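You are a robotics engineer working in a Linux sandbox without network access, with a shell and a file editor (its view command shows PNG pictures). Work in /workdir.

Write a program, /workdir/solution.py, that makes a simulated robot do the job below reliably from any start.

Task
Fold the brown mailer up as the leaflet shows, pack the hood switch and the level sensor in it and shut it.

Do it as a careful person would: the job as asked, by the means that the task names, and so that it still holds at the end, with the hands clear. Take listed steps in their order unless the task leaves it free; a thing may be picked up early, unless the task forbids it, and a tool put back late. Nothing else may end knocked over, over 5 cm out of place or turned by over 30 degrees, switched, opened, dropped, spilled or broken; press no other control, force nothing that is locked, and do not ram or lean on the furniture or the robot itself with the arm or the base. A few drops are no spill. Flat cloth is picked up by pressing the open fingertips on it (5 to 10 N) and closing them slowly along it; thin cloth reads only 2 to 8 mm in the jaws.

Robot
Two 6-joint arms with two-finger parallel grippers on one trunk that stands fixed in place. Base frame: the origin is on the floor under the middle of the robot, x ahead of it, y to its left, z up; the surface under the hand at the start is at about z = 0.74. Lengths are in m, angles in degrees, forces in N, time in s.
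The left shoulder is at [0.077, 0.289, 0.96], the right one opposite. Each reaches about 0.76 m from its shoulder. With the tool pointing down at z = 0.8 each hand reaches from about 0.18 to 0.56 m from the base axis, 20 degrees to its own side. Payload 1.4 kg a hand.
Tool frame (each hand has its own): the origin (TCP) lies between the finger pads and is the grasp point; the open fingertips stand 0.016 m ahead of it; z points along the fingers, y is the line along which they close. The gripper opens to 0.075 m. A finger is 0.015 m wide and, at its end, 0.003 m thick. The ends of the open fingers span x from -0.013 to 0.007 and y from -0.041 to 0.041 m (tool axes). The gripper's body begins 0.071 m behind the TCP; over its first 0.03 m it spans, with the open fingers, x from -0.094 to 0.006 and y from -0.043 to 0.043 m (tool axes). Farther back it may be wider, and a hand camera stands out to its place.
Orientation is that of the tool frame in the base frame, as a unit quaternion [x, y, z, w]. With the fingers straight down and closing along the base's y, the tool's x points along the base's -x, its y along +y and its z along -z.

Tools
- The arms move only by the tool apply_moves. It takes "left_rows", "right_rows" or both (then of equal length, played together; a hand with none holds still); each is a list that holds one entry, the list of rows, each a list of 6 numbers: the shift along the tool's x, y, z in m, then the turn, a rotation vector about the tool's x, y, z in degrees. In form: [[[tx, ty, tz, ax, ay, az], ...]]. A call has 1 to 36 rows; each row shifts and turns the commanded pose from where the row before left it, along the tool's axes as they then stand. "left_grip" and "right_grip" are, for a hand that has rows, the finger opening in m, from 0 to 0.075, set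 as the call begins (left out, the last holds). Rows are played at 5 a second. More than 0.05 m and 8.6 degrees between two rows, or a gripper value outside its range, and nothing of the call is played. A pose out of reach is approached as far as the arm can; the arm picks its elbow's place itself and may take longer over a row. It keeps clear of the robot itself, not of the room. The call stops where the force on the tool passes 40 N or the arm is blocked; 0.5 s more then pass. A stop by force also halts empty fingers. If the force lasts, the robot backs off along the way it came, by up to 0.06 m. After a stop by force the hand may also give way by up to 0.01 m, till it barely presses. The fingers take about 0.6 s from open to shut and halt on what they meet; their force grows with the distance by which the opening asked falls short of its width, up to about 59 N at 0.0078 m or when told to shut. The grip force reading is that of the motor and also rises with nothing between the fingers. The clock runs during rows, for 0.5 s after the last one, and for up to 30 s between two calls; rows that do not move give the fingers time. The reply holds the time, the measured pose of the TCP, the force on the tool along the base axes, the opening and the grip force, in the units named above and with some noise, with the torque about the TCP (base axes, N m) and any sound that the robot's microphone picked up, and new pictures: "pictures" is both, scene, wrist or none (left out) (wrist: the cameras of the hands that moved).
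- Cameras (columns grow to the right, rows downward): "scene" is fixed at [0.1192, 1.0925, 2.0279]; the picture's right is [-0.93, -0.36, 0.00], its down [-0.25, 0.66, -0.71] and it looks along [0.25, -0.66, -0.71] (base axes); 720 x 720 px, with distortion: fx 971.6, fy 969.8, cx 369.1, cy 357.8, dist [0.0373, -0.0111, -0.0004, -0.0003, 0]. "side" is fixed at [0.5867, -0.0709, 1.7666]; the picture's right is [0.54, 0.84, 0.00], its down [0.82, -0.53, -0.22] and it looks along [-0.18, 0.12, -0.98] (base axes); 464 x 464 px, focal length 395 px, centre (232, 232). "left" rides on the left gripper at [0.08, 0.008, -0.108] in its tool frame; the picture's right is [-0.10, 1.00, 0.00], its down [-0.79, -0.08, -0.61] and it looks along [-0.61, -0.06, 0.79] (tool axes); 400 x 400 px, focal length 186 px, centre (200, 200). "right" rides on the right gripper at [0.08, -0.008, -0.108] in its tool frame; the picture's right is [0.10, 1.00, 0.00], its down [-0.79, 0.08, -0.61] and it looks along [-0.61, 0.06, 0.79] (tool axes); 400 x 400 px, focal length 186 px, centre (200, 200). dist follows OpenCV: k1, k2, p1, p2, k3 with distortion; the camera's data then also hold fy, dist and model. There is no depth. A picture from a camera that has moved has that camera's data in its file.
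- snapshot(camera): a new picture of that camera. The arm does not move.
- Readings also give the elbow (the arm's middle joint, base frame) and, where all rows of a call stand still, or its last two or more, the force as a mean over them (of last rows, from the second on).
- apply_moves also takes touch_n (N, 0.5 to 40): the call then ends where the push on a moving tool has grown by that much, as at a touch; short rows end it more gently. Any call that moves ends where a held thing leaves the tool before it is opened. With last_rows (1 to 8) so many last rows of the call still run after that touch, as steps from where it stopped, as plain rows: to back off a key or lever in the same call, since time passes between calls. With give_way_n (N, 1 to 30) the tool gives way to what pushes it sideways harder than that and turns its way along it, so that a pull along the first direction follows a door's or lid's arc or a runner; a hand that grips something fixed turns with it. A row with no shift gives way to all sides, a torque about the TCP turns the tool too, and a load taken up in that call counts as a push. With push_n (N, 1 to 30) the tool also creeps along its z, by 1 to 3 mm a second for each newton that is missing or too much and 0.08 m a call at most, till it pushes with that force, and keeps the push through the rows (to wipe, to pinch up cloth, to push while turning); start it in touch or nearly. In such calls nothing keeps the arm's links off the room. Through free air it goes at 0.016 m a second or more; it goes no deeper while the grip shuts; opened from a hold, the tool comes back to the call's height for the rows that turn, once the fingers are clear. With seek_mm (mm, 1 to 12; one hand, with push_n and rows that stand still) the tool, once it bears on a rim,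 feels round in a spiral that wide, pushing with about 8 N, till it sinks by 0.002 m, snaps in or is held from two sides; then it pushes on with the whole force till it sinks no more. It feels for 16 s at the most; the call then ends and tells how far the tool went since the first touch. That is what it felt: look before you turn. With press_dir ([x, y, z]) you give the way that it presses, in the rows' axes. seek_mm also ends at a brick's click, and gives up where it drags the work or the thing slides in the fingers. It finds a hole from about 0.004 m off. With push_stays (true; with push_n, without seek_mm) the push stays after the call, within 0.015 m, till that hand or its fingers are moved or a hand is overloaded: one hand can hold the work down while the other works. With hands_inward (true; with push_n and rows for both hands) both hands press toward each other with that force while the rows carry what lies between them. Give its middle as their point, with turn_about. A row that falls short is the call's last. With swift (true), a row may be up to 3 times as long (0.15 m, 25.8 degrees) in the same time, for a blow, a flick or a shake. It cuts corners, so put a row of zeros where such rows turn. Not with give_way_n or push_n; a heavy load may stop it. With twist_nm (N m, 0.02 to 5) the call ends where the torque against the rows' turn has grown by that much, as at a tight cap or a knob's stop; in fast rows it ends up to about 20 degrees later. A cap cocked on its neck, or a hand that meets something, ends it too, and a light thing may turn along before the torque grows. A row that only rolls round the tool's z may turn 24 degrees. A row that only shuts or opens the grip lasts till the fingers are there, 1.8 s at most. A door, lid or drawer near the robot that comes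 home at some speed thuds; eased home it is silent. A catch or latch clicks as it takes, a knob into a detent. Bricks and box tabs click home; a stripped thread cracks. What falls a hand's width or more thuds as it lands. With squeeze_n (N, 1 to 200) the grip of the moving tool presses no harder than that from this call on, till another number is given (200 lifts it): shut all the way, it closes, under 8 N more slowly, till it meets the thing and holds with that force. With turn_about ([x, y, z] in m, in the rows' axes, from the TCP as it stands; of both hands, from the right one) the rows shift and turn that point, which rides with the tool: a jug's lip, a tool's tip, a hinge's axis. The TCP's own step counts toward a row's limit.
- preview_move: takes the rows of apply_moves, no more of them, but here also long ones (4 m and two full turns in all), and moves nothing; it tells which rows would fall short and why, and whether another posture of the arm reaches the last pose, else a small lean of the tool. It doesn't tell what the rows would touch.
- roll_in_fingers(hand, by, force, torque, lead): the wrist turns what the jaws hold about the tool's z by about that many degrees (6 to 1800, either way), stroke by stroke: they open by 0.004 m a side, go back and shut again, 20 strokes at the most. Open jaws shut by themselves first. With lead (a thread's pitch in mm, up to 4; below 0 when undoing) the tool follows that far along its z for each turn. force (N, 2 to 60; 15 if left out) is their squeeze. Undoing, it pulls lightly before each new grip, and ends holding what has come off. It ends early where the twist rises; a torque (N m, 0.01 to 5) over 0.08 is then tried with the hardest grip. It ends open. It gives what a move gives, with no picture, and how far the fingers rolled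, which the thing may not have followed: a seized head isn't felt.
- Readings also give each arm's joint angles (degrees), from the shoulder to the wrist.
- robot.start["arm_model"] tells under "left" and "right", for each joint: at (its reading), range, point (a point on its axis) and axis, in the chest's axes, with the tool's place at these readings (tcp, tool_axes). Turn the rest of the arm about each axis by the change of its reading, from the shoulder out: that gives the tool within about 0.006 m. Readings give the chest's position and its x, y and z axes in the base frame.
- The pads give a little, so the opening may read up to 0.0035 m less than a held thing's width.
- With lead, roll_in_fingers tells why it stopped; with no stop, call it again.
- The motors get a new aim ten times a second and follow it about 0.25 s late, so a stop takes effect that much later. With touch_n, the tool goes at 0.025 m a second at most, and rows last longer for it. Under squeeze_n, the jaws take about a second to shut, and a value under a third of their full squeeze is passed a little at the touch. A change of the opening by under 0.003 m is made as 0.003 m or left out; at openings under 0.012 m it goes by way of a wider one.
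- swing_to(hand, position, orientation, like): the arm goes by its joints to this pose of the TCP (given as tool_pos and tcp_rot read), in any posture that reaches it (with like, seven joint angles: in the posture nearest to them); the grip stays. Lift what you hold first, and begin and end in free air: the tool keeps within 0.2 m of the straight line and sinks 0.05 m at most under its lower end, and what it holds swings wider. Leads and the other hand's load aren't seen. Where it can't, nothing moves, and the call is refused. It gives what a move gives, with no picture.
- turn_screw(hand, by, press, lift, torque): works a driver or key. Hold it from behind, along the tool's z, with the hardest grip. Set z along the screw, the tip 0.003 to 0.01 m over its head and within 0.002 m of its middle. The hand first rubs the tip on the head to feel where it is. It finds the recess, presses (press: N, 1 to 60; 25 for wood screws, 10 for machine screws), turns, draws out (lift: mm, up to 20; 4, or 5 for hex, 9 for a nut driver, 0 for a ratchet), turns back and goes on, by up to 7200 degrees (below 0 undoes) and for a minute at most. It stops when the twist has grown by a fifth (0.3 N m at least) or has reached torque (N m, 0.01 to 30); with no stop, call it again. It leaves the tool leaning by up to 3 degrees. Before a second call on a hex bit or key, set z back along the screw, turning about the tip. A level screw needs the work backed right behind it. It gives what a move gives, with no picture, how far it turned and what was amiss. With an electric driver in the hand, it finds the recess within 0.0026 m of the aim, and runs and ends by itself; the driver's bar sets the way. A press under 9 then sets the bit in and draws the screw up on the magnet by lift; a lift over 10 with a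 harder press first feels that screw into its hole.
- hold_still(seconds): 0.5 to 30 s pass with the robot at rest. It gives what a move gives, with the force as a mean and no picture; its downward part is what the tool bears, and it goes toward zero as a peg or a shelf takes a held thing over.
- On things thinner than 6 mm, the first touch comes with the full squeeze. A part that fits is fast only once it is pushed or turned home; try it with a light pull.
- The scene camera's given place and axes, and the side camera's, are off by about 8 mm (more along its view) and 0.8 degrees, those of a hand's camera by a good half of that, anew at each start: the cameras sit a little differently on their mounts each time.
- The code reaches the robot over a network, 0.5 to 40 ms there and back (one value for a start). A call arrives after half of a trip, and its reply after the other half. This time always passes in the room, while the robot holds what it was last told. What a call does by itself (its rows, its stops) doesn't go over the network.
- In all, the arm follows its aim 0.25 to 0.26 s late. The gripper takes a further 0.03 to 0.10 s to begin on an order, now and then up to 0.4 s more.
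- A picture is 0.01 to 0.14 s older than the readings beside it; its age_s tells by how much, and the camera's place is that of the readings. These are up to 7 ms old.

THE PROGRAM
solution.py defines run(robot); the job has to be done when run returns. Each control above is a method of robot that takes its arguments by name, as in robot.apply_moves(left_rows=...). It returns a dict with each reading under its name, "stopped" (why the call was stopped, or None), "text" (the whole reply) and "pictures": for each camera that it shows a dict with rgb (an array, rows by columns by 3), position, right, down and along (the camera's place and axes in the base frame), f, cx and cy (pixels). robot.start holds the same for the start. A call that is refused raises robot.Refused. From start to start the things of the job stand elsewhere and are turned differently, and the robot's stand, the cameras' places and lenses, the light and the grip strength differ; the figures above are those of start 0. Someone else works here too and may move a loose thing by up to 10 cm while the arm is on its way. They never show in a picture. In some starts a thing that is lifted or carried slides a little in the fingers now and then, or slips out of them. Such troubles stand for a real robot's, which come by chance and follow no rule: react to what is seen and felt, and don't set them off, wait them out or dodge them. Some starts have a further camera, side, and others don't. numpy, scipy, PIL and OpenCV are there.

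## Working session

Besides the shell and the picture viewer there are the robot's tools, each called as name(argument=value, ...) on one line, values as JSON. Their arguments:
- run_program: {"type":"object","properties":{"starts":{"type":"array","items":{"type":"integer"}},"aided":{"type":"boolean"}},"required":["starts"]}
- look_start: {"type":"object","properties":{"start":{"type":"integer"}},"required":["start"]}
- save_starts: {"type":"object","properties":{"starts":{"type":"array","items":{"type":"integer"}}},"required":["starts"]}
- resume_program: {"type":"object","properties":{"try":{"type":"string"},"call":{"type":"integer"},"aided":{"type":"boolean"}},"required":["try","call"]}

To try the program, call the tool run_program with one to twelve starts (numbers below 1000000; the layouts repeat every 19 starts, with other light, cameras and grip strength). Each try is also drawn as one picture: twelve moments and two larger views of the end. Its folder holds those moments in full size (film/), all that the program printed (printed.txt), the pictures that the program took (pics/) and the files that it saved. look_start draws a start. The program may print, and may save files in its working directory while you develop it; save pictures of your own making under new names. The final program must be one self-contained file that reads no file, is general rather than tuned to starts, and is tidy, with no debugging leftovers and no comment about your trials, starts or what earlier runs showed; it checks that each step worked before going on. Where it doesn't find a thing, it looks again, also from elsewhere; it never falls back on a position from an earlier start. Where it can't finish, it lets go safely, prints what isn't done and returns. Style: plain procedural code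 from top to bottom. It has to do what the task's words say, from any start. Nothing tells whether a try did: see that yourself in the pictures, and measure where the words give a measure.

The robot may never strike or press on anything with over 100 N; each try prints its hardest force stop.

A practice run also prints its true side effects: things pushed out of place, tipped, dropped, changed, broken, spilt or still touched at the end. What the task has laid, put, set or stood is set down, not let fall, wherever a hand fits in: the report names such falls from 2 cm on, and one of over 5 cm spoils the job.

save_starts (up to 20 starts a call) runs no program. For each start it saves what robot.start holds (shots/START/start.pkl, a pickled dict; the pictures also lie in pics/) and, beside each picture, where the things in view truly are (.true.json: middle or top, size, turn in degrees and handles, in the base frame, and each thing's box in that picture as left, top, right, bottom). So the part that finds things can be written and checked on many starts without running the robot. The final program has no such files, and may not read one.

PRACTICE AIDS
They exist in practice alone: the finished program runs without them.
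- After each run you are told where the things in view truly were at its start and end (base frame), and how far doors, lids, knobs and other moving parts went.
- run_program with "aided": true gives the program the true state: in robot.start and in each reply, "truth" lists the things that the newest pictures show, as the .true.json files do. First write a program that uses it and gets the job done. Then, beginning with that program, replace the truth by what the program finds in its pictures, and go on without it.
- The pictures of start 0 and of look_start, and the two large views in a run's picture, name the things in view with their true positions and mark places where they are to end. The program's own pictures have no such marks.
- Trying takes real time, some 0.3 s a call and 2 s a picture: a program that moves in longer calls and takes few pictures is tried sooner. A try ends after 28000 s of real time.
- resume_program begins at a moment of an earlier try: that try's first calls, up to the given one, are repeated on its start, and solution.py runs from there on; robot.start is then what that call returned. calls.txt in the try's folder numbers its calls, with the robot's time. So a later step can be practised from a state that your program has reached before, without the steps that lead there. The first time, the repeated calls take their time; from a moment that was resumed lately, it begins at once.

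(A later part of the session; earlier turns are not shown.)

```bash
cd /workdir && wc -l src/*.py && cat src/00_maths.py src/10_arm.py src/20_model.py
```

```text
  110 src/00_maths.py
  237 src/10_arm.py
   61 src/20_model.py
  274 src/30_sight.py
   55 src/40_calibrate.py
   80 src/45_room.py
   60 src/50_work.py
   95 src/52_look.py
   67 src/53_hold.py
  105 src/55_plan.py
  177 src/60_walls.py
  172 src/65_sides.py
  144 src/70_parts.py
  152 src/75_lid.py
   79 src/90_run.py
 1868 total
"""Folds the brown mailer, packs the hood switch and the level sensor in it and shuts it.

Lengths are in m and angles in degrees; only joint angles and rotation vectors are in radians.
The mailer's frame lies on the table under the middle of its base, x toward the lid, y to its left.
"""
from types import SimpleNamespace

import cv2
import numpy as np
from scipy.linalg import block_diag
from scipy.spatial.transform import Rotation

X, Y, Z = np.eye(3)
HANDS = ('left', 'right')
SIDE = {'left': 1, 'right': -1}
OTHER = {'left': 'right', 'right': 'left'}
TABLE = 0.74
DOWN = np.diag([-1.0, 1.0, -1.0])
TIP = np.array([0.003, 0, 0.016])
PALM = np.array([0.006, 0, -0.08])

S = SimpleNamespace()


class Trouble(Exception):
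    """A step has gone wrong."""


# ---------------------------------------------------------------- poses

def pose(p=(0, 0, 0), R=np.eye(3)):
    T = np.zeros(np.shape(R)[:-2] + (4, 4))
    T[..., :3, :3], T[..., :3, 3], T[..., 3, 3] = R, p, 1
    return T


def inv(T):
    return pose(-T[:3, :3].T @ T[:3, 3], T[:3, :3].T)


def tf(T, points):
    return np.asarray(points) @ T[:3, :3].T + T[:3, 3]


def unit(v):
    return v / (np.linalg.norm(v, axis=-1, keepdims=True) + 1e-12)


def cs(a):
    return np.array([np.cos(np.radians(a)), np.sin(np.radians(a))])


def turn(axis, a):
    """Rotation about a unit axis; an array of angles gives an array of rotations."""
    K = np.cross(np.eye(3), axis)
    c, s = cs(a)[..., None, None]
    return np.eye(3) + s * K + (1 - c) * K @ K


def from_vector(w):
    return Rotation.from_rotvec(w).as_matrix()


def about(p, axis, a):
    R = turn(axis, a)
    return pose(p - R @ p, R)


def gap(A, B):
    """Shift and rotation vector that lead from B to A."""
    return np.r_[A[:3, 3] - B[:3, 3], Rotation.from_matrix(A[:3, :3] @ B[:3, :3].T).as_rotvec()]


def moved(T, e):
    return pose(T[:3, 3] + e[:3], from_vector(e[3:]) @ T[:3, :3])


def between(A, B, step=0.048, angle=8.4, least=1):
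    """Poses from A (left out) to B, no farther apart than the step and the angle."""
    e = gap(B, A)
    n = int(np.ceil(max(np.linalg.norm(e[:3]) / step, np.degrees(np.linalg.norm(e[3:])) / angle, least, 1)))
    return [moved(A, e * k / n) for k in range(1, n + 1)]


def on_table(x, y, yaw):
    return pose(np.stack([x, y, TABLE + 0 * x], -1), turn(Z, yaw))


def spot_of(T):
    return np.r_[T[:2, 3], np.degrees(np.arctan2(T[1, 0], T[0, 0]))]


def lean(*parts):
    """Direction of a tool that leans from upright toward each (direction, angle)."""
    return unit(-Z - sum(d * np.tan(np.radians(a)) for d, a in parts))


def facing(z, y, camera):
    """Tool axes: fingers along z, closing along y, the hand's camera toward that side."""
    y = unit(y) * np.sign(np.cross(y, z) @ camera)
    return np.c_[np.cross(y, unit(z)), y, unit(z)]


def tool_at(p, R, tip=TIP):
    return pose(p - R @ tip, R)


def finger(R, toward, width, x=0.004):
    """Tip of the finger that lies toward that direction, in the tool's axes."""
    return np.array([x, np.sign(R[:, 1] @ toward) * width / 2, TIP[2]])
# ---------------------------------------------------------------- arms

# The left arm with its joints at STRAIGHT; the right arm is its mirror image.
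STRAIGHT = np.radians([0, 0, 90, 0, 90, 0])
LINKS = np.array([[0.06, 0.3, 0.96], [0.02, 0, 0], [0, 0, 0.264], [0.245, 0, 0.06], [0.074, 0, 0], [0, 0, 0]])
AXES = (-Z, Y, Y, Y, Z, -X)
WRIST = np.array([-0.044, 0, -0.1663])
LIMITS = np.radians([[-148, -88, 28, -88, 2, -118], [173, 118, 175, 88, 178, 118]])
STIFFNESS = np.array([80, 80, 80, 10, 10, 10.0])
BACKLASH = np.radians([0.19, 0.09, 0.02, 0.07, 0.13, 0.09])
USUAL_ERRORS = np.array([0.3, 0.12, 0.15, 2.5, 1.2, 2.3, 1.2, 3, 0.8, 0.2, 0.2, 0.05, 0.6, 0.6, 0.6, 0.5, 0.5, 0.5])
PARK = {hand: pose([0.3, SIDE[hand] * 0.36, 0.97], DOWN) for hand in HANDS}


def mirrored(hand, T):
    m = np.array([1, SIDE[hand], 1, 1])
    return T * m * m[:, None]


def links(hand, q):
    """Frames of the six joints and of the tool."""
    frames = [np.eye(4)]
    for i in range(6):
        frames.append(frames[-1] @ pose(LINKS[i], turn(AXES[i], np.degrees(q[..., i] - STRAIGHT[i]))))
    frames.append(frames[-1] @ pose(R=turn(Y, 90)) @ pose(-WRIST))
    return [mirrored(hand, T) for T in frames[1:]]


def fk(hand, q):
    return links(hand, q)[-1]


def jacobian(hand, q):
    frames = links(hand, q)
    axes = np.array([T[:3, :3] @ (a * [SIDE[hand], 1, SIDE[hand]]) for T, a in zip(frames, AXES)])
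    arms = np.array([frames[-1][:3, 3] - T[:3, 3] for T in frames[:-1]])
    return np.c_[np.cross(axes, arms), axes].T


def ik(hand, T):
    """Joint angles for one pose or many; out of reach, the elbow is given as overstretched."""
    T = mirrored(hand, T)
    w = T[..., :3, 3] + T[..., :3, :3] @ WRIST - LINKS[0]
    bearing = np.arctan2(w[..., 1], w[..., 0])
    R = turn(Z, -np.degrees(bearing)) @ T[..., :3, :3]
    pitch = np.arctan2(-R[..., 2, 2], R[..., 0, 2])
    under = -np.sin(pitch)[..., None] * R[..., 0, :] - np.cos(pitch)[..., None] * R[..., 2, :]
    out = np.hypot(w[..., 0], w[..., 1]) - LINKS[1, 0] - LINKS[4, 0] * np.cos(pitch)
    up = w[..., 2] + LINKS[4, 0] * np.sin(pitch)
    far, upper, lower = np.hypot(out, up), LINKS[2, 2], np.linalg.norm(LINKS[3])
    rise = np.arccos(np.clip((upper ** 2 + far ** 2 - lower ** 2) / (2 * upper * far), -1, 1))
    fall = np.arccos(np.clip((lower ** 2 + far ** 2 - upper ** 2) / (2 * lower * far), -1, 1))
    shoulder = np.arctan2(out, up) - rise
    elbow = np.arctan2(LINKS[3, 2], LINKS[3, 0]) + rise + fall - 10 * np.maximum(far - upper - lower, 0)
    return np.stack([-bearing, shoulder, elbow, pitch - shoulder - elbow + np.pi / 2,
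                     np.arccos(np.clip(-R[..., 1, 2], -1, 1)), np.arctan2(under[..., 1], under[..., 0])], -1)


def spare(q):
    """Degrees that are left to the nearest joint stop; those of a stretching elbow are soon used up."""
    return np.degrees(np.minimum((q - LIMITS[0]) * [1, 1, 0.45, 1, 1, 1], LIMITS[1] - q).min(-1))


def burdens(q):
    """A measure of the torque that the arm's own weight puts on each joint."""
    frames = links('left', q)
    elbow, wrist, palm = frames[2][:3, 3], frames[3][:3, 3], tf(frames[-1], [-0.04, 0, -0.1])

    def lever(j, p):
        return np.cross(p - frames[j][:3, 3], frames[j][:3, :3] @ AXES[j])[2]

    return np.array([0, 0.9 * lever(1, elbow) + 0.8 * lever(1, wrist) + 1.2 * lever(1, palm),
                     0.8 * lever(2, wrist) + 1.2 * lever(2, palm), 4 * lever(3, palm), 4 * lever(4, palm), 0])


def friction(q):
    """How far each joint trails its aim: the half width and the middle of its dead band."""
    burden = burdens(q)
    width = abs(burden) * [0, 1.25, 1, 1, 1, 0] + [0.44, 0.5, 0.6, 1.15, 1.03, 0.95]
    return np.radians(width), np.radians([0, -0.1 - 0.15 * burden[1], -0.18, 0, 0, 0])


def sag(q):
    return np.radians(burdens(q) * [0, 0.54, 0, 1.5, 1.4, 0])


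def true_pose(hand, q):
    """Where the tool really is when its motors read q."""
    return S.stand[hand] @ fk(hand, q + S.offset[hand] + sag(q))


def reading_for(hand, T):
    """The motor angles, sag aside, that put the tool at one pose or many."""
    return ik(hand, inv(S.stand[hand]) @ T) - S.offset[hand]


def adjust(hand, errors):
    """Sets an arm's calibration from its errors, counted in their usual sizes.

    The readings make up for an offset of the wrist's pitch by a fixed shift.
    """
    offset, shift, tilt, seat, aim = np.split(errors * USUAL_ERRORS, [6, 9, 12, 15])
    side = np.array([1, SIDE[hand], 1])
    shift = (shift + offset[3] * np.array([4.2, -0.4, -0.65]) + [-1, 1.8, -0.4]) * side / 1000
    tilt = from_vector(np.radians(tilt + [-0.13 * SIDE[hand], -1, 0]))
    S.errors[hand] = errors
    S.offset[hand] = np.radians(offset + [0, 0.5, -0.1, 0, 0, 0])
    S.stand[hand] = tool_at(LINKS[0] * side + shift, tilt, LINKS[0] * side)
    S.mount[hand] = tool_at(TIP + seat / 1000, from_vector(np.radians(aim))) @ S.seat[hand]


def read_pose(reply, hand):
    return pose(reply[hand + '_tool_pos'], Rotation.from_quat(reply[hand + '_tcp_rot']).as_matrix())


def camera_pose(picture):
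    axes = np.c_[picture['right'], picture['down'], picture['along']]
    return pose(picture['position'], Rotation.from_matrix(axes).as_matrix())


def take(reply):
    S.reply = reply
    S.clicks += 'click' in str(reply.get('heard'))
    for hand in HANDS:
        S.read[hand] = ik(hand, read_pose(reply, hand))
        S.lag[hand] = ik(hand, S.command[hand]) - S.read[hand]
        width, middle = friction(S.read[hand])
        S.slack[hand] = -BACKLASH * np.clip((S.lag[hand] - middle) / width, -1, 1)


def begin(robot):
    S.robot, S.clicks, S.holds = robot, 0, dict.fromkeys(HANDS)
    S.read, S.lag, S.slack, S.errors, S.offset, S.stand, S.mount = ({} for _ in range(7))
    S.command = {hand: read_pose(robot.start, hand) for hand in HANDS}
    S.load = {hand: np.zeros(6) for hand in HANDS}
    S.seat = {hand: inv(S.command[hand]) @ camera_pose(robot.start['pictures'][hand]) for hand in HANDS}
    for hand in HANDS:
        adjust(hand, 0 * USUAL_ERRORS)
    take(robot.start)


def joints(hand):
    return S.read[hand] + S.slack[hand]


def tool(hand):
    return true_pose(hand, joints(hand))


def opening(hand):
    return S.reply[hand + '_gripper_width']


def row(A, B):
    e = gap(inv(A) @ B, np.eye(4))
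    return np.r_[e[:3], np.degrees(e[3:])].tolist()


def play(plan, **options):
    """Commands these poses, one a row. A stop drops the commands of both hands, so they are given anew."""
    stops = 0
    while any(plan.values()):
        n = max(map(len, plan.values()))
        whole = {hand: plan.get(hand) or [S.command[hand]] for hand in HANDS}
        whole = {hand: way + way[-1:] * (n - len(way)) for hand, way in whole.items()}
        rows = {hand + '_rows': [list(map(row, [S.command[hand]] + whole[hand], whole[hand][:36]))] for hand in plan}
        try:
            reply, options = S.robot.apply_moves(**rows, **options), {}
        except S.robot.Refused as refusal:
            raise Trouble(str(refusal))
        stopped, short = reply['stopped'], 'out of reach' in reply['text']
        for hand in HANDS if stopped else plan:
            S.command[hand] = read_pose(reply, hand) if stopped or short else whole[hand][:36][-1]
        take(reply)
        stops += bool(stopped)
        if short or stops > 5 or (stopped and 'left the tool' not in stopped):
            S.load = {hand: np.zeros(6) for hand in HANDS}
            raise Trouble(stopped or 'a pose was out of reach')
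        if stopped:
            done = min(int(stopped.split('row ')[1].split()[0]), n) - 1 if 'row ' in stopped else 0
            plan = {hand: between(S.command[hand], way[done]) + way[done + 1:] for hand, way in whole.items()}
        else:
            plan = {hand: whole[hand][36:] for hand in plan}


def aims(hand, way, step, angle):
    """Commands that take the soft arm along the way, a list of poses or of (pose, wrench)."""
    q, bore = joints(hand), S.load[hand]
    width, middle = friction(q)
    heading = np.clip((S.lag[hand] - middle - jacobian(hand, q).T @ bore / STIFFNESS) / width, -1, 1)
    here, commands = tool(hand), [S.command[hand]]
    for place in way:
        there, wrench = place if isinstance(place, tuple) else (place, np.zeros(6))
        poses = between(here, there, step, angle, np.linalg.norm(wrench - bore) / 3)
        for i, T in enumerate(poses):
            wanted = reading_for(hand, T)
            change = wanted - sag(wanted) - q
            q = q + change
            if spare(q) < -12 or abs(change).max() > 1:
                raise Trouble('the %s hand cannot reach a pose' % hand)
            heading += np.clip(abs(change) / 0.002, 0, 1) * (np.sign(change) - heading)
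            width, middle = friction(q)
            strain = jacobian(hand, q).T @ (bore + (wrench - bore) * (i + 1) / len(poses)) / STIFFNESS
            aim = q + middle + (width + BACKLASH) * heading + strain
            commands += between(commands[-1], fk(hand, np.clip(aim, *LIMITS)))
        here, bore = there, wrench
    S.load[hand] = bore
    return commands[1:]


def move(ways, step=0.04, angle=8, rest=0, width=None, squeeze=None):
    """Moves the hands along their ways; rest is the number of still rows at the end."""
    plan = {hand: aims(hand, way, step, angle) for hand, way in ways.items()}
    options = {} if width is None else {hand + '_grip': width for hand in plan}
    if squeeze:
        options['squeeze_n'] = squeeze
    play({hand: commands + commands[-1:] * rest for hand, commands in plan.items()}, **options)


def park(hand):
    if np.linalg.norm(gap(tool(hand), PARK[hand])[:3]) > 0.03:
        move({hand: [PARK[hand]]})


def grip(hand, width=0, rows=2, squeeze=200):
    play({hand: [S.command[hand]] * rows}, squeeze_n=squeeze, **{hand + '_grip': width})


def let_go(hand, width, rows=2):
    """Takes the load off the arm and opens the fingers where they stand."""
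    T = fk(hand, S.read[hand] + friction(joints(hand))[1])
    S.load[hand] = np.zeros(6)
    play({hand: between(S.command[hand], T) + [T] * rows}, squeeze_n=200, **{hand + '_grip': min(width, 0.075)})


def wait(seconds):
    take(S.robot.hold_still(seconds=seconds))
# ---------------------------------------------------------------- the mailer and the hands as shapes

CARD = 0.0028
MID = CARD / 2


def both_sides(half):
    return half + [(u, -v) for u, v in half[::-1] if v]


# name: parent, direction away from the hinge, the hinge's place along it, outline in mm on the flat blank.
# The base has a hinge too: the mailer tips about its rear edge.
PANELS = {
    'base': (None, -X, -0.05, both_sides([(-49, 88), (49, 88)])),
    'front': ('base', -X, 0.049, both_sides([(-93, 0), (-95, 6), (-99, 10), (-104.2, 11.3), (-104.2, 85), (-49, 85)])),
    'back': ('base', X, 0.049, both_sides([(49, 85), (104.2, 85)])),
    'lid': ('back', X, 0.1042, both_sides([(104.2, 77), (198, 77)])),
    'tuck': ('lid', X, 0.198, both_sides([(198, 73), (228, 72.7), (238, 69.7), (245, 62.5), (247.7, 52)])),
}
EAR = [(52.3, 85), (52.3, 127), (56, 130.3), (86.5, 130.3), (101, 105), (102.3, 85)]
for _side, _sign in SIDE.items():
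    for _name, _parent, _hinge, _outline in (
            ('front ear', 'front', 0.085, [(-u, v) for u, v in EAR[::-1]]),
            ('back ear', 'back', 0.085, EAR),
            ('wing', 'lid', 0.077,
             [(107, 77), (110.5, 90), (118, 101.5), (130, 113), (147, 123.5), (176, 123.5), (191.5, 77)]),
            ('outer', 'base', 0.0882, [(-50.3, 88.2), (-50.3, 143.2), (50.3, 143.2), (50.3, 88.2)]),
            ('top', _side + ' outer', 0.1432, [(-46.2, 143.2), (-46.2, 150.2), (46.2, 150.2), (46.2, 143.2)]),
            ('inner', _side + ' top', 0.1502,
             [(-46, 150.2), (-43.5, 204), (-9, 204), (-8, 207), (8, 207), (9, 204), (43.5, 204), (46, 150.2)])):
        PANELS[_side + ' ' + _name] = (_parent, _sign * Y, _hinge, [(u, _sign * v) for u, v in _outline[::_sign]])
NAMES = list(PANELS)
OUTLINES = {name: np.array([(u, v, 0) for u, v in panel[3]]) / 1000 + Z * MID for name, panel in PANELS.items()}
HINGES = {name: (away * place + Z * MID, np.cross(away, Z)) for name, (_, away, place, _) in PANELS.items()}


def panel(name, angles):
    """Where the panel of the flat blank has gone, in the mailer's frame."""
    if name is None:
        return np.eye(4)
    return panel(PANELS[name][0], angles) @ about(*HINGES[name], angles.get(name, 0))


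def panel_at(name, a):
    return panel(name, {**S.angles, name: a})


def block(xs, ys, zs):
    return np.array([(x, y, z) for x in xs for y in ys for z in zs])


def hand_blocks(width):
    """Corners of the convex parts of a hand, in the tool's axes: fingers, body, wrist, camera and its stalk."""
    fingers = [np.vstack([block((back, 0.007), (s * width / 2, s * (width / 2 + thick)), (z,))
                          for z, back, thick in part])
               for s in (-1, 1) for part in (((0.016, -0.003, 0.003), (-0.026, -0.042, 0.012)),
                                             ((-0.026, -0.042, 0.012), (-0.05, -0.09, 0.028), (-0.071, -0.09, 0.028)))]
    return fingers + [block((-0.094, 0.006), (-0.048, 0.048), (-0.06, -0.09)),
                      block((-0.08, -0.008), (-0.036, 0.036), (-0.09, -0.205)),
                      block((0.065, 0.1), (-0.022, 0.022), (-0.095, -0.128)),
                      block((-0.01, 0.07), (-0.012, 0.012), (-0.11, -0.135))]
```

```bash
cd /workdir && cat src/30_sight.py src/40_calibrate.py src/45_room.py
```

```text
# ---------------------------------------------------------------- pictures

def as_view(camera, picture):
    """A picture with its lens and the hands as they stand."""
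    return SimpleNamespace(
        camera=camera, rgb=picture['rgb'], pose=camera_pose(picture),
        focal=np.array([picture['f'], picture.get('fy') or picture['f']]),
        centre=np.array([picture['cx'], picture['cy']]) - 0.5,
        joints={hand: joints(hand) for hand in HANDS},
        openings={hand: opening(hand) for hand in HANDS}, shaky=5 if S.holds.get(camera) else 1)


def snap(camera):
    return as_view(camera, S.robot.snapshot(camera=camera)['pictures'][camera])


def hand_in(view, hand):
    return true_pose(hand, view.joints[hand])


def pixels(view, points):
    """Where points of the room show in the picture."""
    points = tf(inv(view.pose), points)
    return points[..., :2] / np.maximum(points[..., 2:], 0.004) * view.focal + view.centre


def rays(view, places):
    flat = (places - view.centre) / view.focal
    return np.concatenate([flat, np.ones_like(flat[..., :1])], -1) @ view.pose[:3, :3].T


def sample(image, places, outside=0.0):
    """The image's values at a table of pixel places."""
    return cv2.remap(image, np.float32(np.clip(places, -9, 2000)), None, cv2.INTER_LINEAR, borderValue=(outside,) * 3)


def develop(view):
    """Works out the camera's pose and the layers that the searches read."""
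    view.pose, view.gone = hand_in(view, view.camera) @ S.mount[view.camera], np.zeros(6)
    free = np.full(view.rgb.shape[:2], 9, np.float32)
    for hand, count in ((OTHER[view.camera], 8), (view.camera, 6)):
        blocks = [tf(hand_in(view, hand), corners) for corners in hand_blocks(view.openings[hand])[:count]]
        depths = [tf(inv(view.pose), corners)[:, 2].min() for corners in blocks]
        for k in np.argsort(depths)[::-1]:
            if hand == view.camera or depths[k] > 0.02:
                cv2.fillConvexPoly(free, cv2.convexHull(np.int32(pixels(view, blocks[k]))), depths[k])
    view.free = cv2.erode(free, np.ones((7, 7)))
    view.clear = np.float32(view.free > 8)
    red, green, blue = cv2.split(cv2.GaussianBlur(np.float32(view.rgb), (0, 0), 0.7) + 5)
    brown = S.brown.get(view.camera, 0.5)
    view.hue, view.light = np.log(red / blue), np.log((red + green + blue) / 3)
    view.card = np.clip((0.16 - abs(np.minimum(view.hue - brown, (view.hue - brown) / 3))) / 0.08, -view.clear, 1)
    view.pale = np.float32(blue * np.exp(brown) - red)
    return view


def table_grid(xs, ys, z=0.0):
    return np.stack(np.meshgrid(xs, ys, [TABLE + z], indexing='ij'), -1)[:, :, 0]


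def learn_brown(views):
    """The card is the reddest large thing in the middle of the table, whatever a camera's cast."""
    middle = table_grid(np.arange(0.2, 0.6, 0.005), np.arange(-0.3, 0.3, 0.005))
    for camera in {view.camera for view in views}:
        hues = np.ravel([sample(develop(view).hue, pixels(view, middle), np.nan)
                         for view in views if view.camera == camera])
        brown = np.nanpercentile(np.r_[hues, 0.5], 94)
        S.brown[camera] = float(np.median(np.r_[hues[abs(hues - brown) < 0.1], brown]))
    return [develop(view) for view in views]


def search(score, middle, spread, count=3000):
    """The best of ever closer random tries, and its score."""
    dice = np.random.default_rng(0)
    middle, spread = np.array(middle), np.array(spread)
    tries = dice.uniform(-1, 1, (count, len(middle)))
    for width in (0.12, 0.07, 0.04, 0.02, 0.01):
        best = tries[np.argsort(-score(middle + spread * tries))[:10]]
        tries = np.vstack([best, *np.clip(best + width * dice.normal(size=(count // 100,) + best.shape), -1, 1)])
    scores = score(middle + spread * tries)
    return middle + spread * tries[scores.argmax()], scores.max()


def placed(tries, points):
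    """The points of a thing that stands on the table at each x, y, yaw."""
    T = on_table(*tries.T)
    return points @ T[:, :3, :3].transpose(0, 2, 1) + T[:, None, :3, 3]


# ---------------------------------------------------------------- seeing the mailer

def blank_map():
    """Which panel lies at each mm of the flat blank."""
    ids = np.full((512, 512), 255, np.uint8)
    for i, name in enumerate(NAMES):
        cv2.fillPoly(ids, [np.int32(np.round(OUTLINES[name][:, 1::-1] * 1000)) + 256], i)
    return ids


def rim_samples():
    """Points along all outlines: the panel, the point and the outward direction."""
    rows = []
    for i, corners in enumerate(OUTLINES.values()):
        following = np.roll(corners, -1, 0)
        up = Z * np.sign(np.cross(corners, following)[:, 2].sum())
        for a, b in zip(corners, following):
            n = int(np.linalg.norm(b - a) / 0.005)
            rows += [(i, a + (b - a) * (k + 0.5) / n, np.cross(unit(b - a), up)) for k in range(n)]
    return [np.array(column) for column in zip(*rows)]


def hangs_on(name, other):
    return name is not None and (name == other or hangs_on(PANELS[name][0], other))


BLANK = blank_map()
GRID = np.int32(block(range(2, 400, 5), range(2, 300, 5), (0,))[:, :2])
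RIM_PANEL, RIM_POINT, RIM_OUT = rim_samples()
HANGS = np.array([[hangs_on(name, other) for other in NAMES] for name in NAMES])


def frames_of(M, angles):
    frames = {None: M}
    for name in NAMES:
        frames[name] = frames[PANELS[name][0]] @ about(*HINGES[name], angles[name])
    return np.array([frames[name] for name in NAMES])


def hits(view, frames, places):
    """The depth at which the ray of each pixel first meets card, and the panel that it meets."""
    start = np.einsum('pji,pj->pi', frames[:, :3, :3], view.pose[:3, 3] - frames[:, :3, 3])[:, None]
    way = rays(view, places) @ frames[:, :3, :3]
    depth = (MID - start[..., 2]) / (way[..., 2] + 1e-9)
    spot = np.int32(np.clip((start + depth[..., None] * way)[..., :2] * 1000 + 256.5, 0, 511))
    depth[(BLANK[spot[..., 0], spot[..., 1]] != np.arange(len(NAMES))[:, None]) | (depth < 0)] = np.inf
    return depth.min(0), depth.argmin(0)


def outline(view, frames):
    """The edges that should show: panel, point, pixel, direction across, and whether other card lies behind."""
    T = frames[RIM_PANEL]
    point = np.einsum('nij,nj->ni', T[:, :3, :3], RIM_POINT) + T[:, :3, 3]
    out, face = np.einsum('nij,nj->ni', T[:, :3, :3], RIM_OUT), T[:, :3, 2]
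    sight = point - view.pose[:3, 3]
    inside = point - 0.0015 * out
    seen = hits(view, frames, pixels(view, inside))[0] > tf(inv(view.pose), inside)[:, 2] - 0.002
    point = point - MID * face * np.sign((sight * face).sum(1) * (sight * out).sum(1))[:, None]
    place = pixels(view, point)
    across = unit(pixels(view, point + 0.001 * np.cross(out, face)) - place)[:, ::-1] * [1, -1]
    across *= np.sign((across * (pixels(view, point + 0.001 * out) - place)).sum(1))[:, None]
    depth, behind = hits(view, frames, place + 3 * across)
    backed = np.isfinite(depth)
    rise = (rays(view, place + 3 * across) * np.minimum(depth, 9)[:, None] - sight) * face
    seen &= ~backed | (abs(rise.sum(1)) > 0.004) | (abs((frames[behind, :3, 2] * face).sum(1)) < 0.9)
    seen &= sample(view.free, place + np.array([-2, 3])[:, None, None] * across).min(0) > abs(sight @ view.pose[:3, 2])
    return SimpleNamespace(panel=RIM_PANEL[seen], point=point[seen], place=place[seen], across=across[seen],
                           backed=backed[seen])


def edge_profiles(view, edges, reach):
    """How much the picture looks like each edge, from 0 to 1, at every half pixel across it."""
    steps = np.arange(-reach - 2.5, reach + 2.6, 0.5)
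    places = edges.place[:, None] + steps[:, None] * edges.across[:, None]
    along = (edges.across[:, ::-1] * [1, -1])[:, None]
    layers = cv2.merge([view.card, view.pale, view.light])
    card, pale, light = sum(sample(layers, places + k * along, np.nan) for k in (-1.5, 0, 1.5)).transpose(2, 0, 1) / 3
    border = (pale[:, 7:-3] - pale[:, 3:-7]) / np.exp(light[:, 10:]) * 9 * np.clip(card[:, :-10] - card[:, 10:], 0, 1)
    shade = abs(light[:, 7:-3] - light[:, 3:-7]) * 9 * np.clip(np.minimum(card[:, :-10], card[:, 10:]) + 0.5, 0, 1)
    strength = np.maximum(border, shade * edges.backed[:, None])
    return steps[5:-5], np.nan_to_num(strength)


def measure(view, edges, reach):
    """Offsets in pixels from the edges to where they show, their weights, and their leverage on a twist."""
    steps, strength = edge_profiles(view, edges, np.ceil(np.max(reach)) + 1)
    before, at, after = strength[:, :-2], strength[:, 1:-1], strength[:, 2:]
    merit = np.tanh(at) * (at >= before) * (at > after) * np.clip(1 - (steps[1:-1] / (np.c_[reach] + 1)) ** 2, 0, 1)
    best = np.arange(len(merit)), merit.argmax(1)
    before, at, after = before[best], at[best], after[best]
    offset = steps[1:-1][best[1]] + np.clip(0.25 * (after - before) / np.maximum(2 * at - before - after, 1e-6), -1, 1)
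    weight = np.tanh(at) ** 2 * (merit[best] > 0.1) * np.where(edges.backed, 0.3, 1)
    slope = np.stack([((pixels(view, edges.point + 1e-5 * e) - edges.place) * edges.across).sum(1) * 1e5
                      for e in np.eye(3)], 1)
    return offset, weight, np.c_[slope, np.cross(edges.point, slope)]


def twists(point, axes):
    """One column for a degree about each axis."""
    axes = np.atleast_2d(axes)
    return np.radians(np.c_[np.cross(point, axes), axes]).T


def loose(point, shift, angle):
    return np.c_[np.eye(6, 3) * shift, twists(point, np.eye(3)) * angle]


def solve(views, parts, gone, scale):
    """Robust step of unknowns, counted in their own doubts, that have gone so far already.

    Each view gives (slopes, offsets, weights, leverage). Its camera may be slightly off, and is set right.
    """
    plays = [loose(view.pose[:3, 3], 0.0005, 0.09) * view.shaky for view in views]
    slopes, offset, weight = [np.concatenate([part[k] for part in parts]) for k in range(3)]
    slopes = np.c_[slopes, block_diag(*[-part[3] @ own for part, own in zip(parts, plays)])]
    so_far, step = np.concatenate([gone] + [view.gone for view in views]), np.zeros(slopes.shape[1])
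    for width in scale * np.array([4, 3, 2, 1.5, 1, 1]):
        pull = slopes.T * weight / (width ** 2 + (offset - slopes @ step) ** 2) / 4
        step = np.linalg.solve(pull @ slopes + np.eye(len(step)), pull @ offset - so_far)
    for view, own, change in zip(views, plays, step[len(gone):].reshape(-1, 6)):
        view.pose, view.gone = moved(np.eye(4), own @ change) @ view.pose, view.gone + change
    return step[:len(gone)], (abs(offset - slopes @ step) < 1.5) & (weight > 0.05)


def find_mailer(views, spread):
    """Where the mailer, in the shape that it should have, covers the most card and the least of other things."""
    frames, parts = frames_of(S.M, S.angles), []
    for view in views:
        places = np.stack(np.meshgrid(*[np.arange(-200, 900, 9.0)] * 2), -1).reshape(-1, 2)
        depth = hits(view, frames, places)[0]
        some = np.flatnonzero(np.isfinite(depth))
        some = some[::len(some) // 200 + 1]
        if len(some):
            points = view.pose[:3, 3] + rays(view, places[some]) * depth[some, None]
            parts.append((view, tf(inv(S.M), points), depth[some] ** 2 / (depth[some] ** 2).sum()))

    def score(tries):
        covered = [sample(view.card, pixels(view, placed(tries, points))) @ share for view, points, share in parts]
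        return sum(covered, np.zeros(len(tries))) / len(views)

    return on_table(*search(score, spot_of(S.M), spread)[0])


def fit(views, doubts, reaches):
    """Fits the mailer's place and hinges to its edges, within these doubts; tells what share of them fits."""
    sizes = np.r_[0.01, 0.01, 3, [doubts.get(name, 0.4 if name in S.fixed else 3) for name in NAMES]]
    gone = np.zeros(len(sizes))
    for reach in reaches:
        frames, parts, used = frames_of(S.M, S.angles), [], []
        swings = [twists(tf(T, point), T[:3, :3] @ axis) for (point, axis), T in zip(HINGES.values(), frames)]
        moves = np.hstack([loose(S.M[:3, 3], 1, 1)[:, [0, 1, 5]]] + swings) * sizes
        for view in views:
            edges = outline(view, frames)
            if len(edges.panel):
                offset, weight, leverage = measure(view, edges, reach)
                follows = np.c_[np.ones((len(offset), 3)), HANGS[edges.panel]]
                parts.append((leverage @ moves * follows, offset, weight, leverage))
                used.append(view)
        if not used:
            return 0
        step, fits = solve(used, parts, gone, reach / 6)
        gone += step
        S.M = on_table(*(spot_of(S.M) + (step * sizes)[:3]))
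        S.angles = {name: S.angles[name] + change for name, change in zip(NAMES, (step * sizes)[3:])}
    return fits.mean()


def agreement(views, angles):
    """How well the mailer with these angles explains the pictures, by its edges and by the card that it covers."""
    frames, total = frames_of(S.M, angles), 0
    for view in views:
        edges = outline(view, frames)
        if len(edges.panel):
            steps, strength = edge_profiles(view, edges, 2)
            shown = (np.tanh(strength) * (1 - (steps / 3) ** 2)).max(1)
            total += (shown - np.where(edges.backed, 0.3, 0.45)).sum()
        total += np.isfinite(hits(view, frames, GRID)[0]) @ view.card[GRID[:, 1], GRID[:, 0]] * 0.3
    return total


def scan(views, name):
    """The angle of this hinge that explains the pictures best."""
    tries = S.angles[name] + np.arange(-150, 150, 3)
    tries = tries[(-25 < tries) & (tries < (50 if name == 'base' else 135))]
    return max(tries, key=lambda a: agreement(views, {**S.angles, name: a}) - min(abs(a - S.angles[name]), 30) / 10)
# ---------------------------------------------------------------- calibration on the flat blank

def fingertip(view, side):
    """The pixel of the dark apex on one side of a hand's picture, and how well it stands out."""
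    left = 172 + 55 * side
    patch = cv2.resize(np.exp(view.light[135:225, left:left + 60]), None, fx=4, fy=4, interpolation=cv2.INTER_CUBIC)
    dark, bright = np.percentile(patch[-60:], 8), np.median(patch[:120])
    labels, stats = cv2.connectedComponentsWithStats(np.uint8(patch < (dark + bright) / 2))[1:3]
    rows, columns = np.nonzero(labels == np.argmax(stats[:, 4] * (np.arange(len(stats)) > 0)))
    apex = rows < rows.min() + 20
    return np.array([left + columns[apex].mean() / 4, 132 + rows[apex].mean() / 4]) - 0.375


def seat_camera(hand, views):
    """Shifts the camera on its mount so that the open fingertips show where they do."""
    middles = []
    for view in views:
        a, b = rays(view, np.array([fingertip(view, side) for side in (-1, 1)])) @ hand_in(view, hand)[:3, :3]
        depths = np.linalg.lstsq(np.c_[-a, b], Y * 0.0796, rcond=None)[0]
        if np.linalg.norm(np.c_[-a, b] @ depths - Y * 0.0796) < 0.0025:
            middles.append(np.c_[a, b] @ depths / 2)
    if middles:
        S.seat[hand][:3, 3] = [0.0059, 0, 0.0157] - np.median(middles, 0)
        adjust(hand, S.errors[hand])
    return bool(middles)


def camera_twists(view):
    """How each of the arm's errors moves its camera."""
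    hand, errors, columns = view.camera, S.errors[view.camera], []
    unbent = view.joints[hand] + sag(view.joints[hand])
    for nudge in np.eye(len(errors)) / 100:
        adjust(hand, errors + nudge)
        T = S.stand[hand] @ fk(hand, unbent + S.offset[hand]) @ S.mount[hand]
        columns.append(gap(T @ inv(view.pose), np.eye(4)) * 100)
    adjust(hand, errors)
    return np.transpose(columns)


def calibrate(views, reaches):
    """Fits the arms' errors and the blank's place to its outline in all views; tells what share of it fits."""
    views = [view for view in views if len(outline(develop(view), frames_of(S.M, S.angles)).panel) > 30]
    if not views:
        return 0
    effects = [np.kron(np.array(HANDS) == view.camera, camera_twists(view)) for view in views]
    for reach in reaches:
        frames, parts = frames_of(S.M, S.angles), []
        for view, effect in zip(views, effects):
            offset, weight, leverage = measure(view, outline(develop(view), frames), reach)
            parts.append((leverage @ np.c_[loose(S.M[:3, 3], 0.02, 4)[:, [0, 1, 5]], -effect], offset, weight, leverage))
        step, fits = solve(views, parts, np.r_[0, 0, 0, S.errors['left'], S.errors['right']], reach / 6)
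        S.M = on_table(*(spot_of(S.M) + step[:3] * [0.02, 0.02, 4]))
        for hand, own in zip(HANDS, step[3:].reshape(2, -1)):
            adjust(hand, S.errors[hand] + own)
    return fits.mean()
# ---------------------------------------------------------------- the table, the leaflet and the two parts

# Points on the leaflet's page in mm, leftward and upward: on its brown drawings, and on the paper round them.
DRAWN = [(-90, 22), (-140, 22), (-190, 22), (-90, 73), (-140, 73), (-190, 73), (38, 56), (15, 77), (-25, 27),
         (-45, 48), (165, 68), (135, 65), (105, 55), (160, 220), (130, 222), (100, 225)]
PAPER = [(v, h) for v in (-180, -100, 0, 135) for h in (2, 98)] + [(v, h) for v in (-214, -67, 68, 205) for h in (25, 70)]
SLANT = 30


def like_table(view):
    return (view.hue > S.brown[view.camera] - 0.43) | (view.light > np.log(225))


def find_table(views):
    """The table's outline as rows of an inward normal and an offset."""
    grid = table_grid(np.arange(0.05, 0.9, 0.005), np.arange(-0.75, 0.75, 0.005))
    votes = sum(sample(np.float32(like_table(view) - 0.5) * view.clear, pixels(view, grid)) for view in views)
    top = cv2.morphologyEx(np.uint8(votes > 0), cv2.MORPH_OPEN, np.ones((15, 15)))
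    contours = cv2.findContours(top, cv2.RETR_EXTERNAL, cv2.CHAIN_APPROX_SIMPLE)[0]
    columns, rows = cv2.approxPolyDP(cv2.convexHull(max(contours, key=cv2.contourArea)), 1.5, True)[:, 0].T
    corners = grid[rows, columns]
    inward = np.cross(Z, unit(np.roll(corners, -1, 0) - corners))
    inward *= np.sign(((corners.mean(0) - corners) * inward).sum(1))[:, None]
    return inward, (inward * corners).sum(1)


def table_room(points):
    return (points @ S.table[0].T - S.table[1]).min(-1)


def find_leaflet(views):
    left, up = np.transpose(DRAWN + PAPER) / 1000
    points = np.c_[up * cs(SLANT)[1], left, up * cs(SLANT)[0]]
    signs = np.repeat([1, -1], [len(DRAWN), len(PAPER)]) / len(points)
    best, score = search(lambda tries: sum(sample(view.card, pixels(view, placed(tries, points))) @ signs
                                           for view in views), (0.68, 0, 0), (0.27, 0.5, 45), 12000)
    return on_table(*best), score


def leaflet_room(points):
    u, v, z = np.moveaxis(tf(inv(S.leaflet), points), -1, 0)
    return np.max([z * cs(SLANT)[1] - u * cs(SLANT)[0], abs(v) - 0.21, z - 0.265, u - 0.2], 0)


def ring(length, width):
    """Points round a rectangle on top of a part."""
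    steps, ends = np.linspace(-0.5, 0.5, 7), (-0.5, 0.5)
    return np.vstack([block(steps, ends, (1,)), block(ends, steps[1::2], (1,))]) * [length, width, 0.016]


def spot_part(name, view):
    """How plainly and where the switch's black-framed label or the sensor's blue bar shows."""
    dark = name == 'hood switch'
    layer = view.light if dark else 2.5 * np.minimum(view.hue, S.brown[view.camera] - 0.4)
    if not dark:
        layer = np.where(view.light > np.median(view.light) - 0.6, layer, layer.max())

    def contrast(tries):
        def level(length, width, caution=0):
            values = sample(layer, pixels(view, placed(tries, ring(length, width))))
            return values.mean(1) + caution * values.std(1)

        if dark:
            return np.minimum(level(0.029, 0.013, -1), level(0.08, 0.065) + 0.1) - level(0.044, 0.027, 0.6)
        return level(0.034, 0.018) - level(0.021, 0.006)

    grid = table_grid(np.arange(0.12, 0.8, 0.003), np.arange(-0.7, 0.7, 0.003), 0.016)
    places = pixels(view, grid)
    usable = (sample(view.clear, places) > 0.9) & (table_room(grid) > 0.008) & (leaflet_room(grid) > 0)
    seen = sample(layer, places)
    mark = np.float32(np.clip(np.median(np.r_[seen[usable], 0]) - seen - (0.5 if dark else 0.1), 0, 1) * usable)
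    mark = cv2.GaussianBlur(mark, (0, 0), 5 if dark else 2) - cv2.GaussianBlur(mark, (0, 0), 12)
    mark *= cv2.erode(np.uint8(usable), np.ones((9, 9))) / np.linalg.norm(grid - view.pose[:3, 3], axis=-1)
    finds = []
    for _ in range(4):
        p = grid.reshape(-1, 3)[mark.argmax()]
        finds.append(search(contrast, np.r_[p[:2], 0], (0.025, 0.025, 100), 1500))
        mark[np.linalg.norm(grid - p, axis=-1) < 0.05] = -1
    best, plain = max(finds, key=lambda find: find[1])
    return plain, on_table(*best)
```

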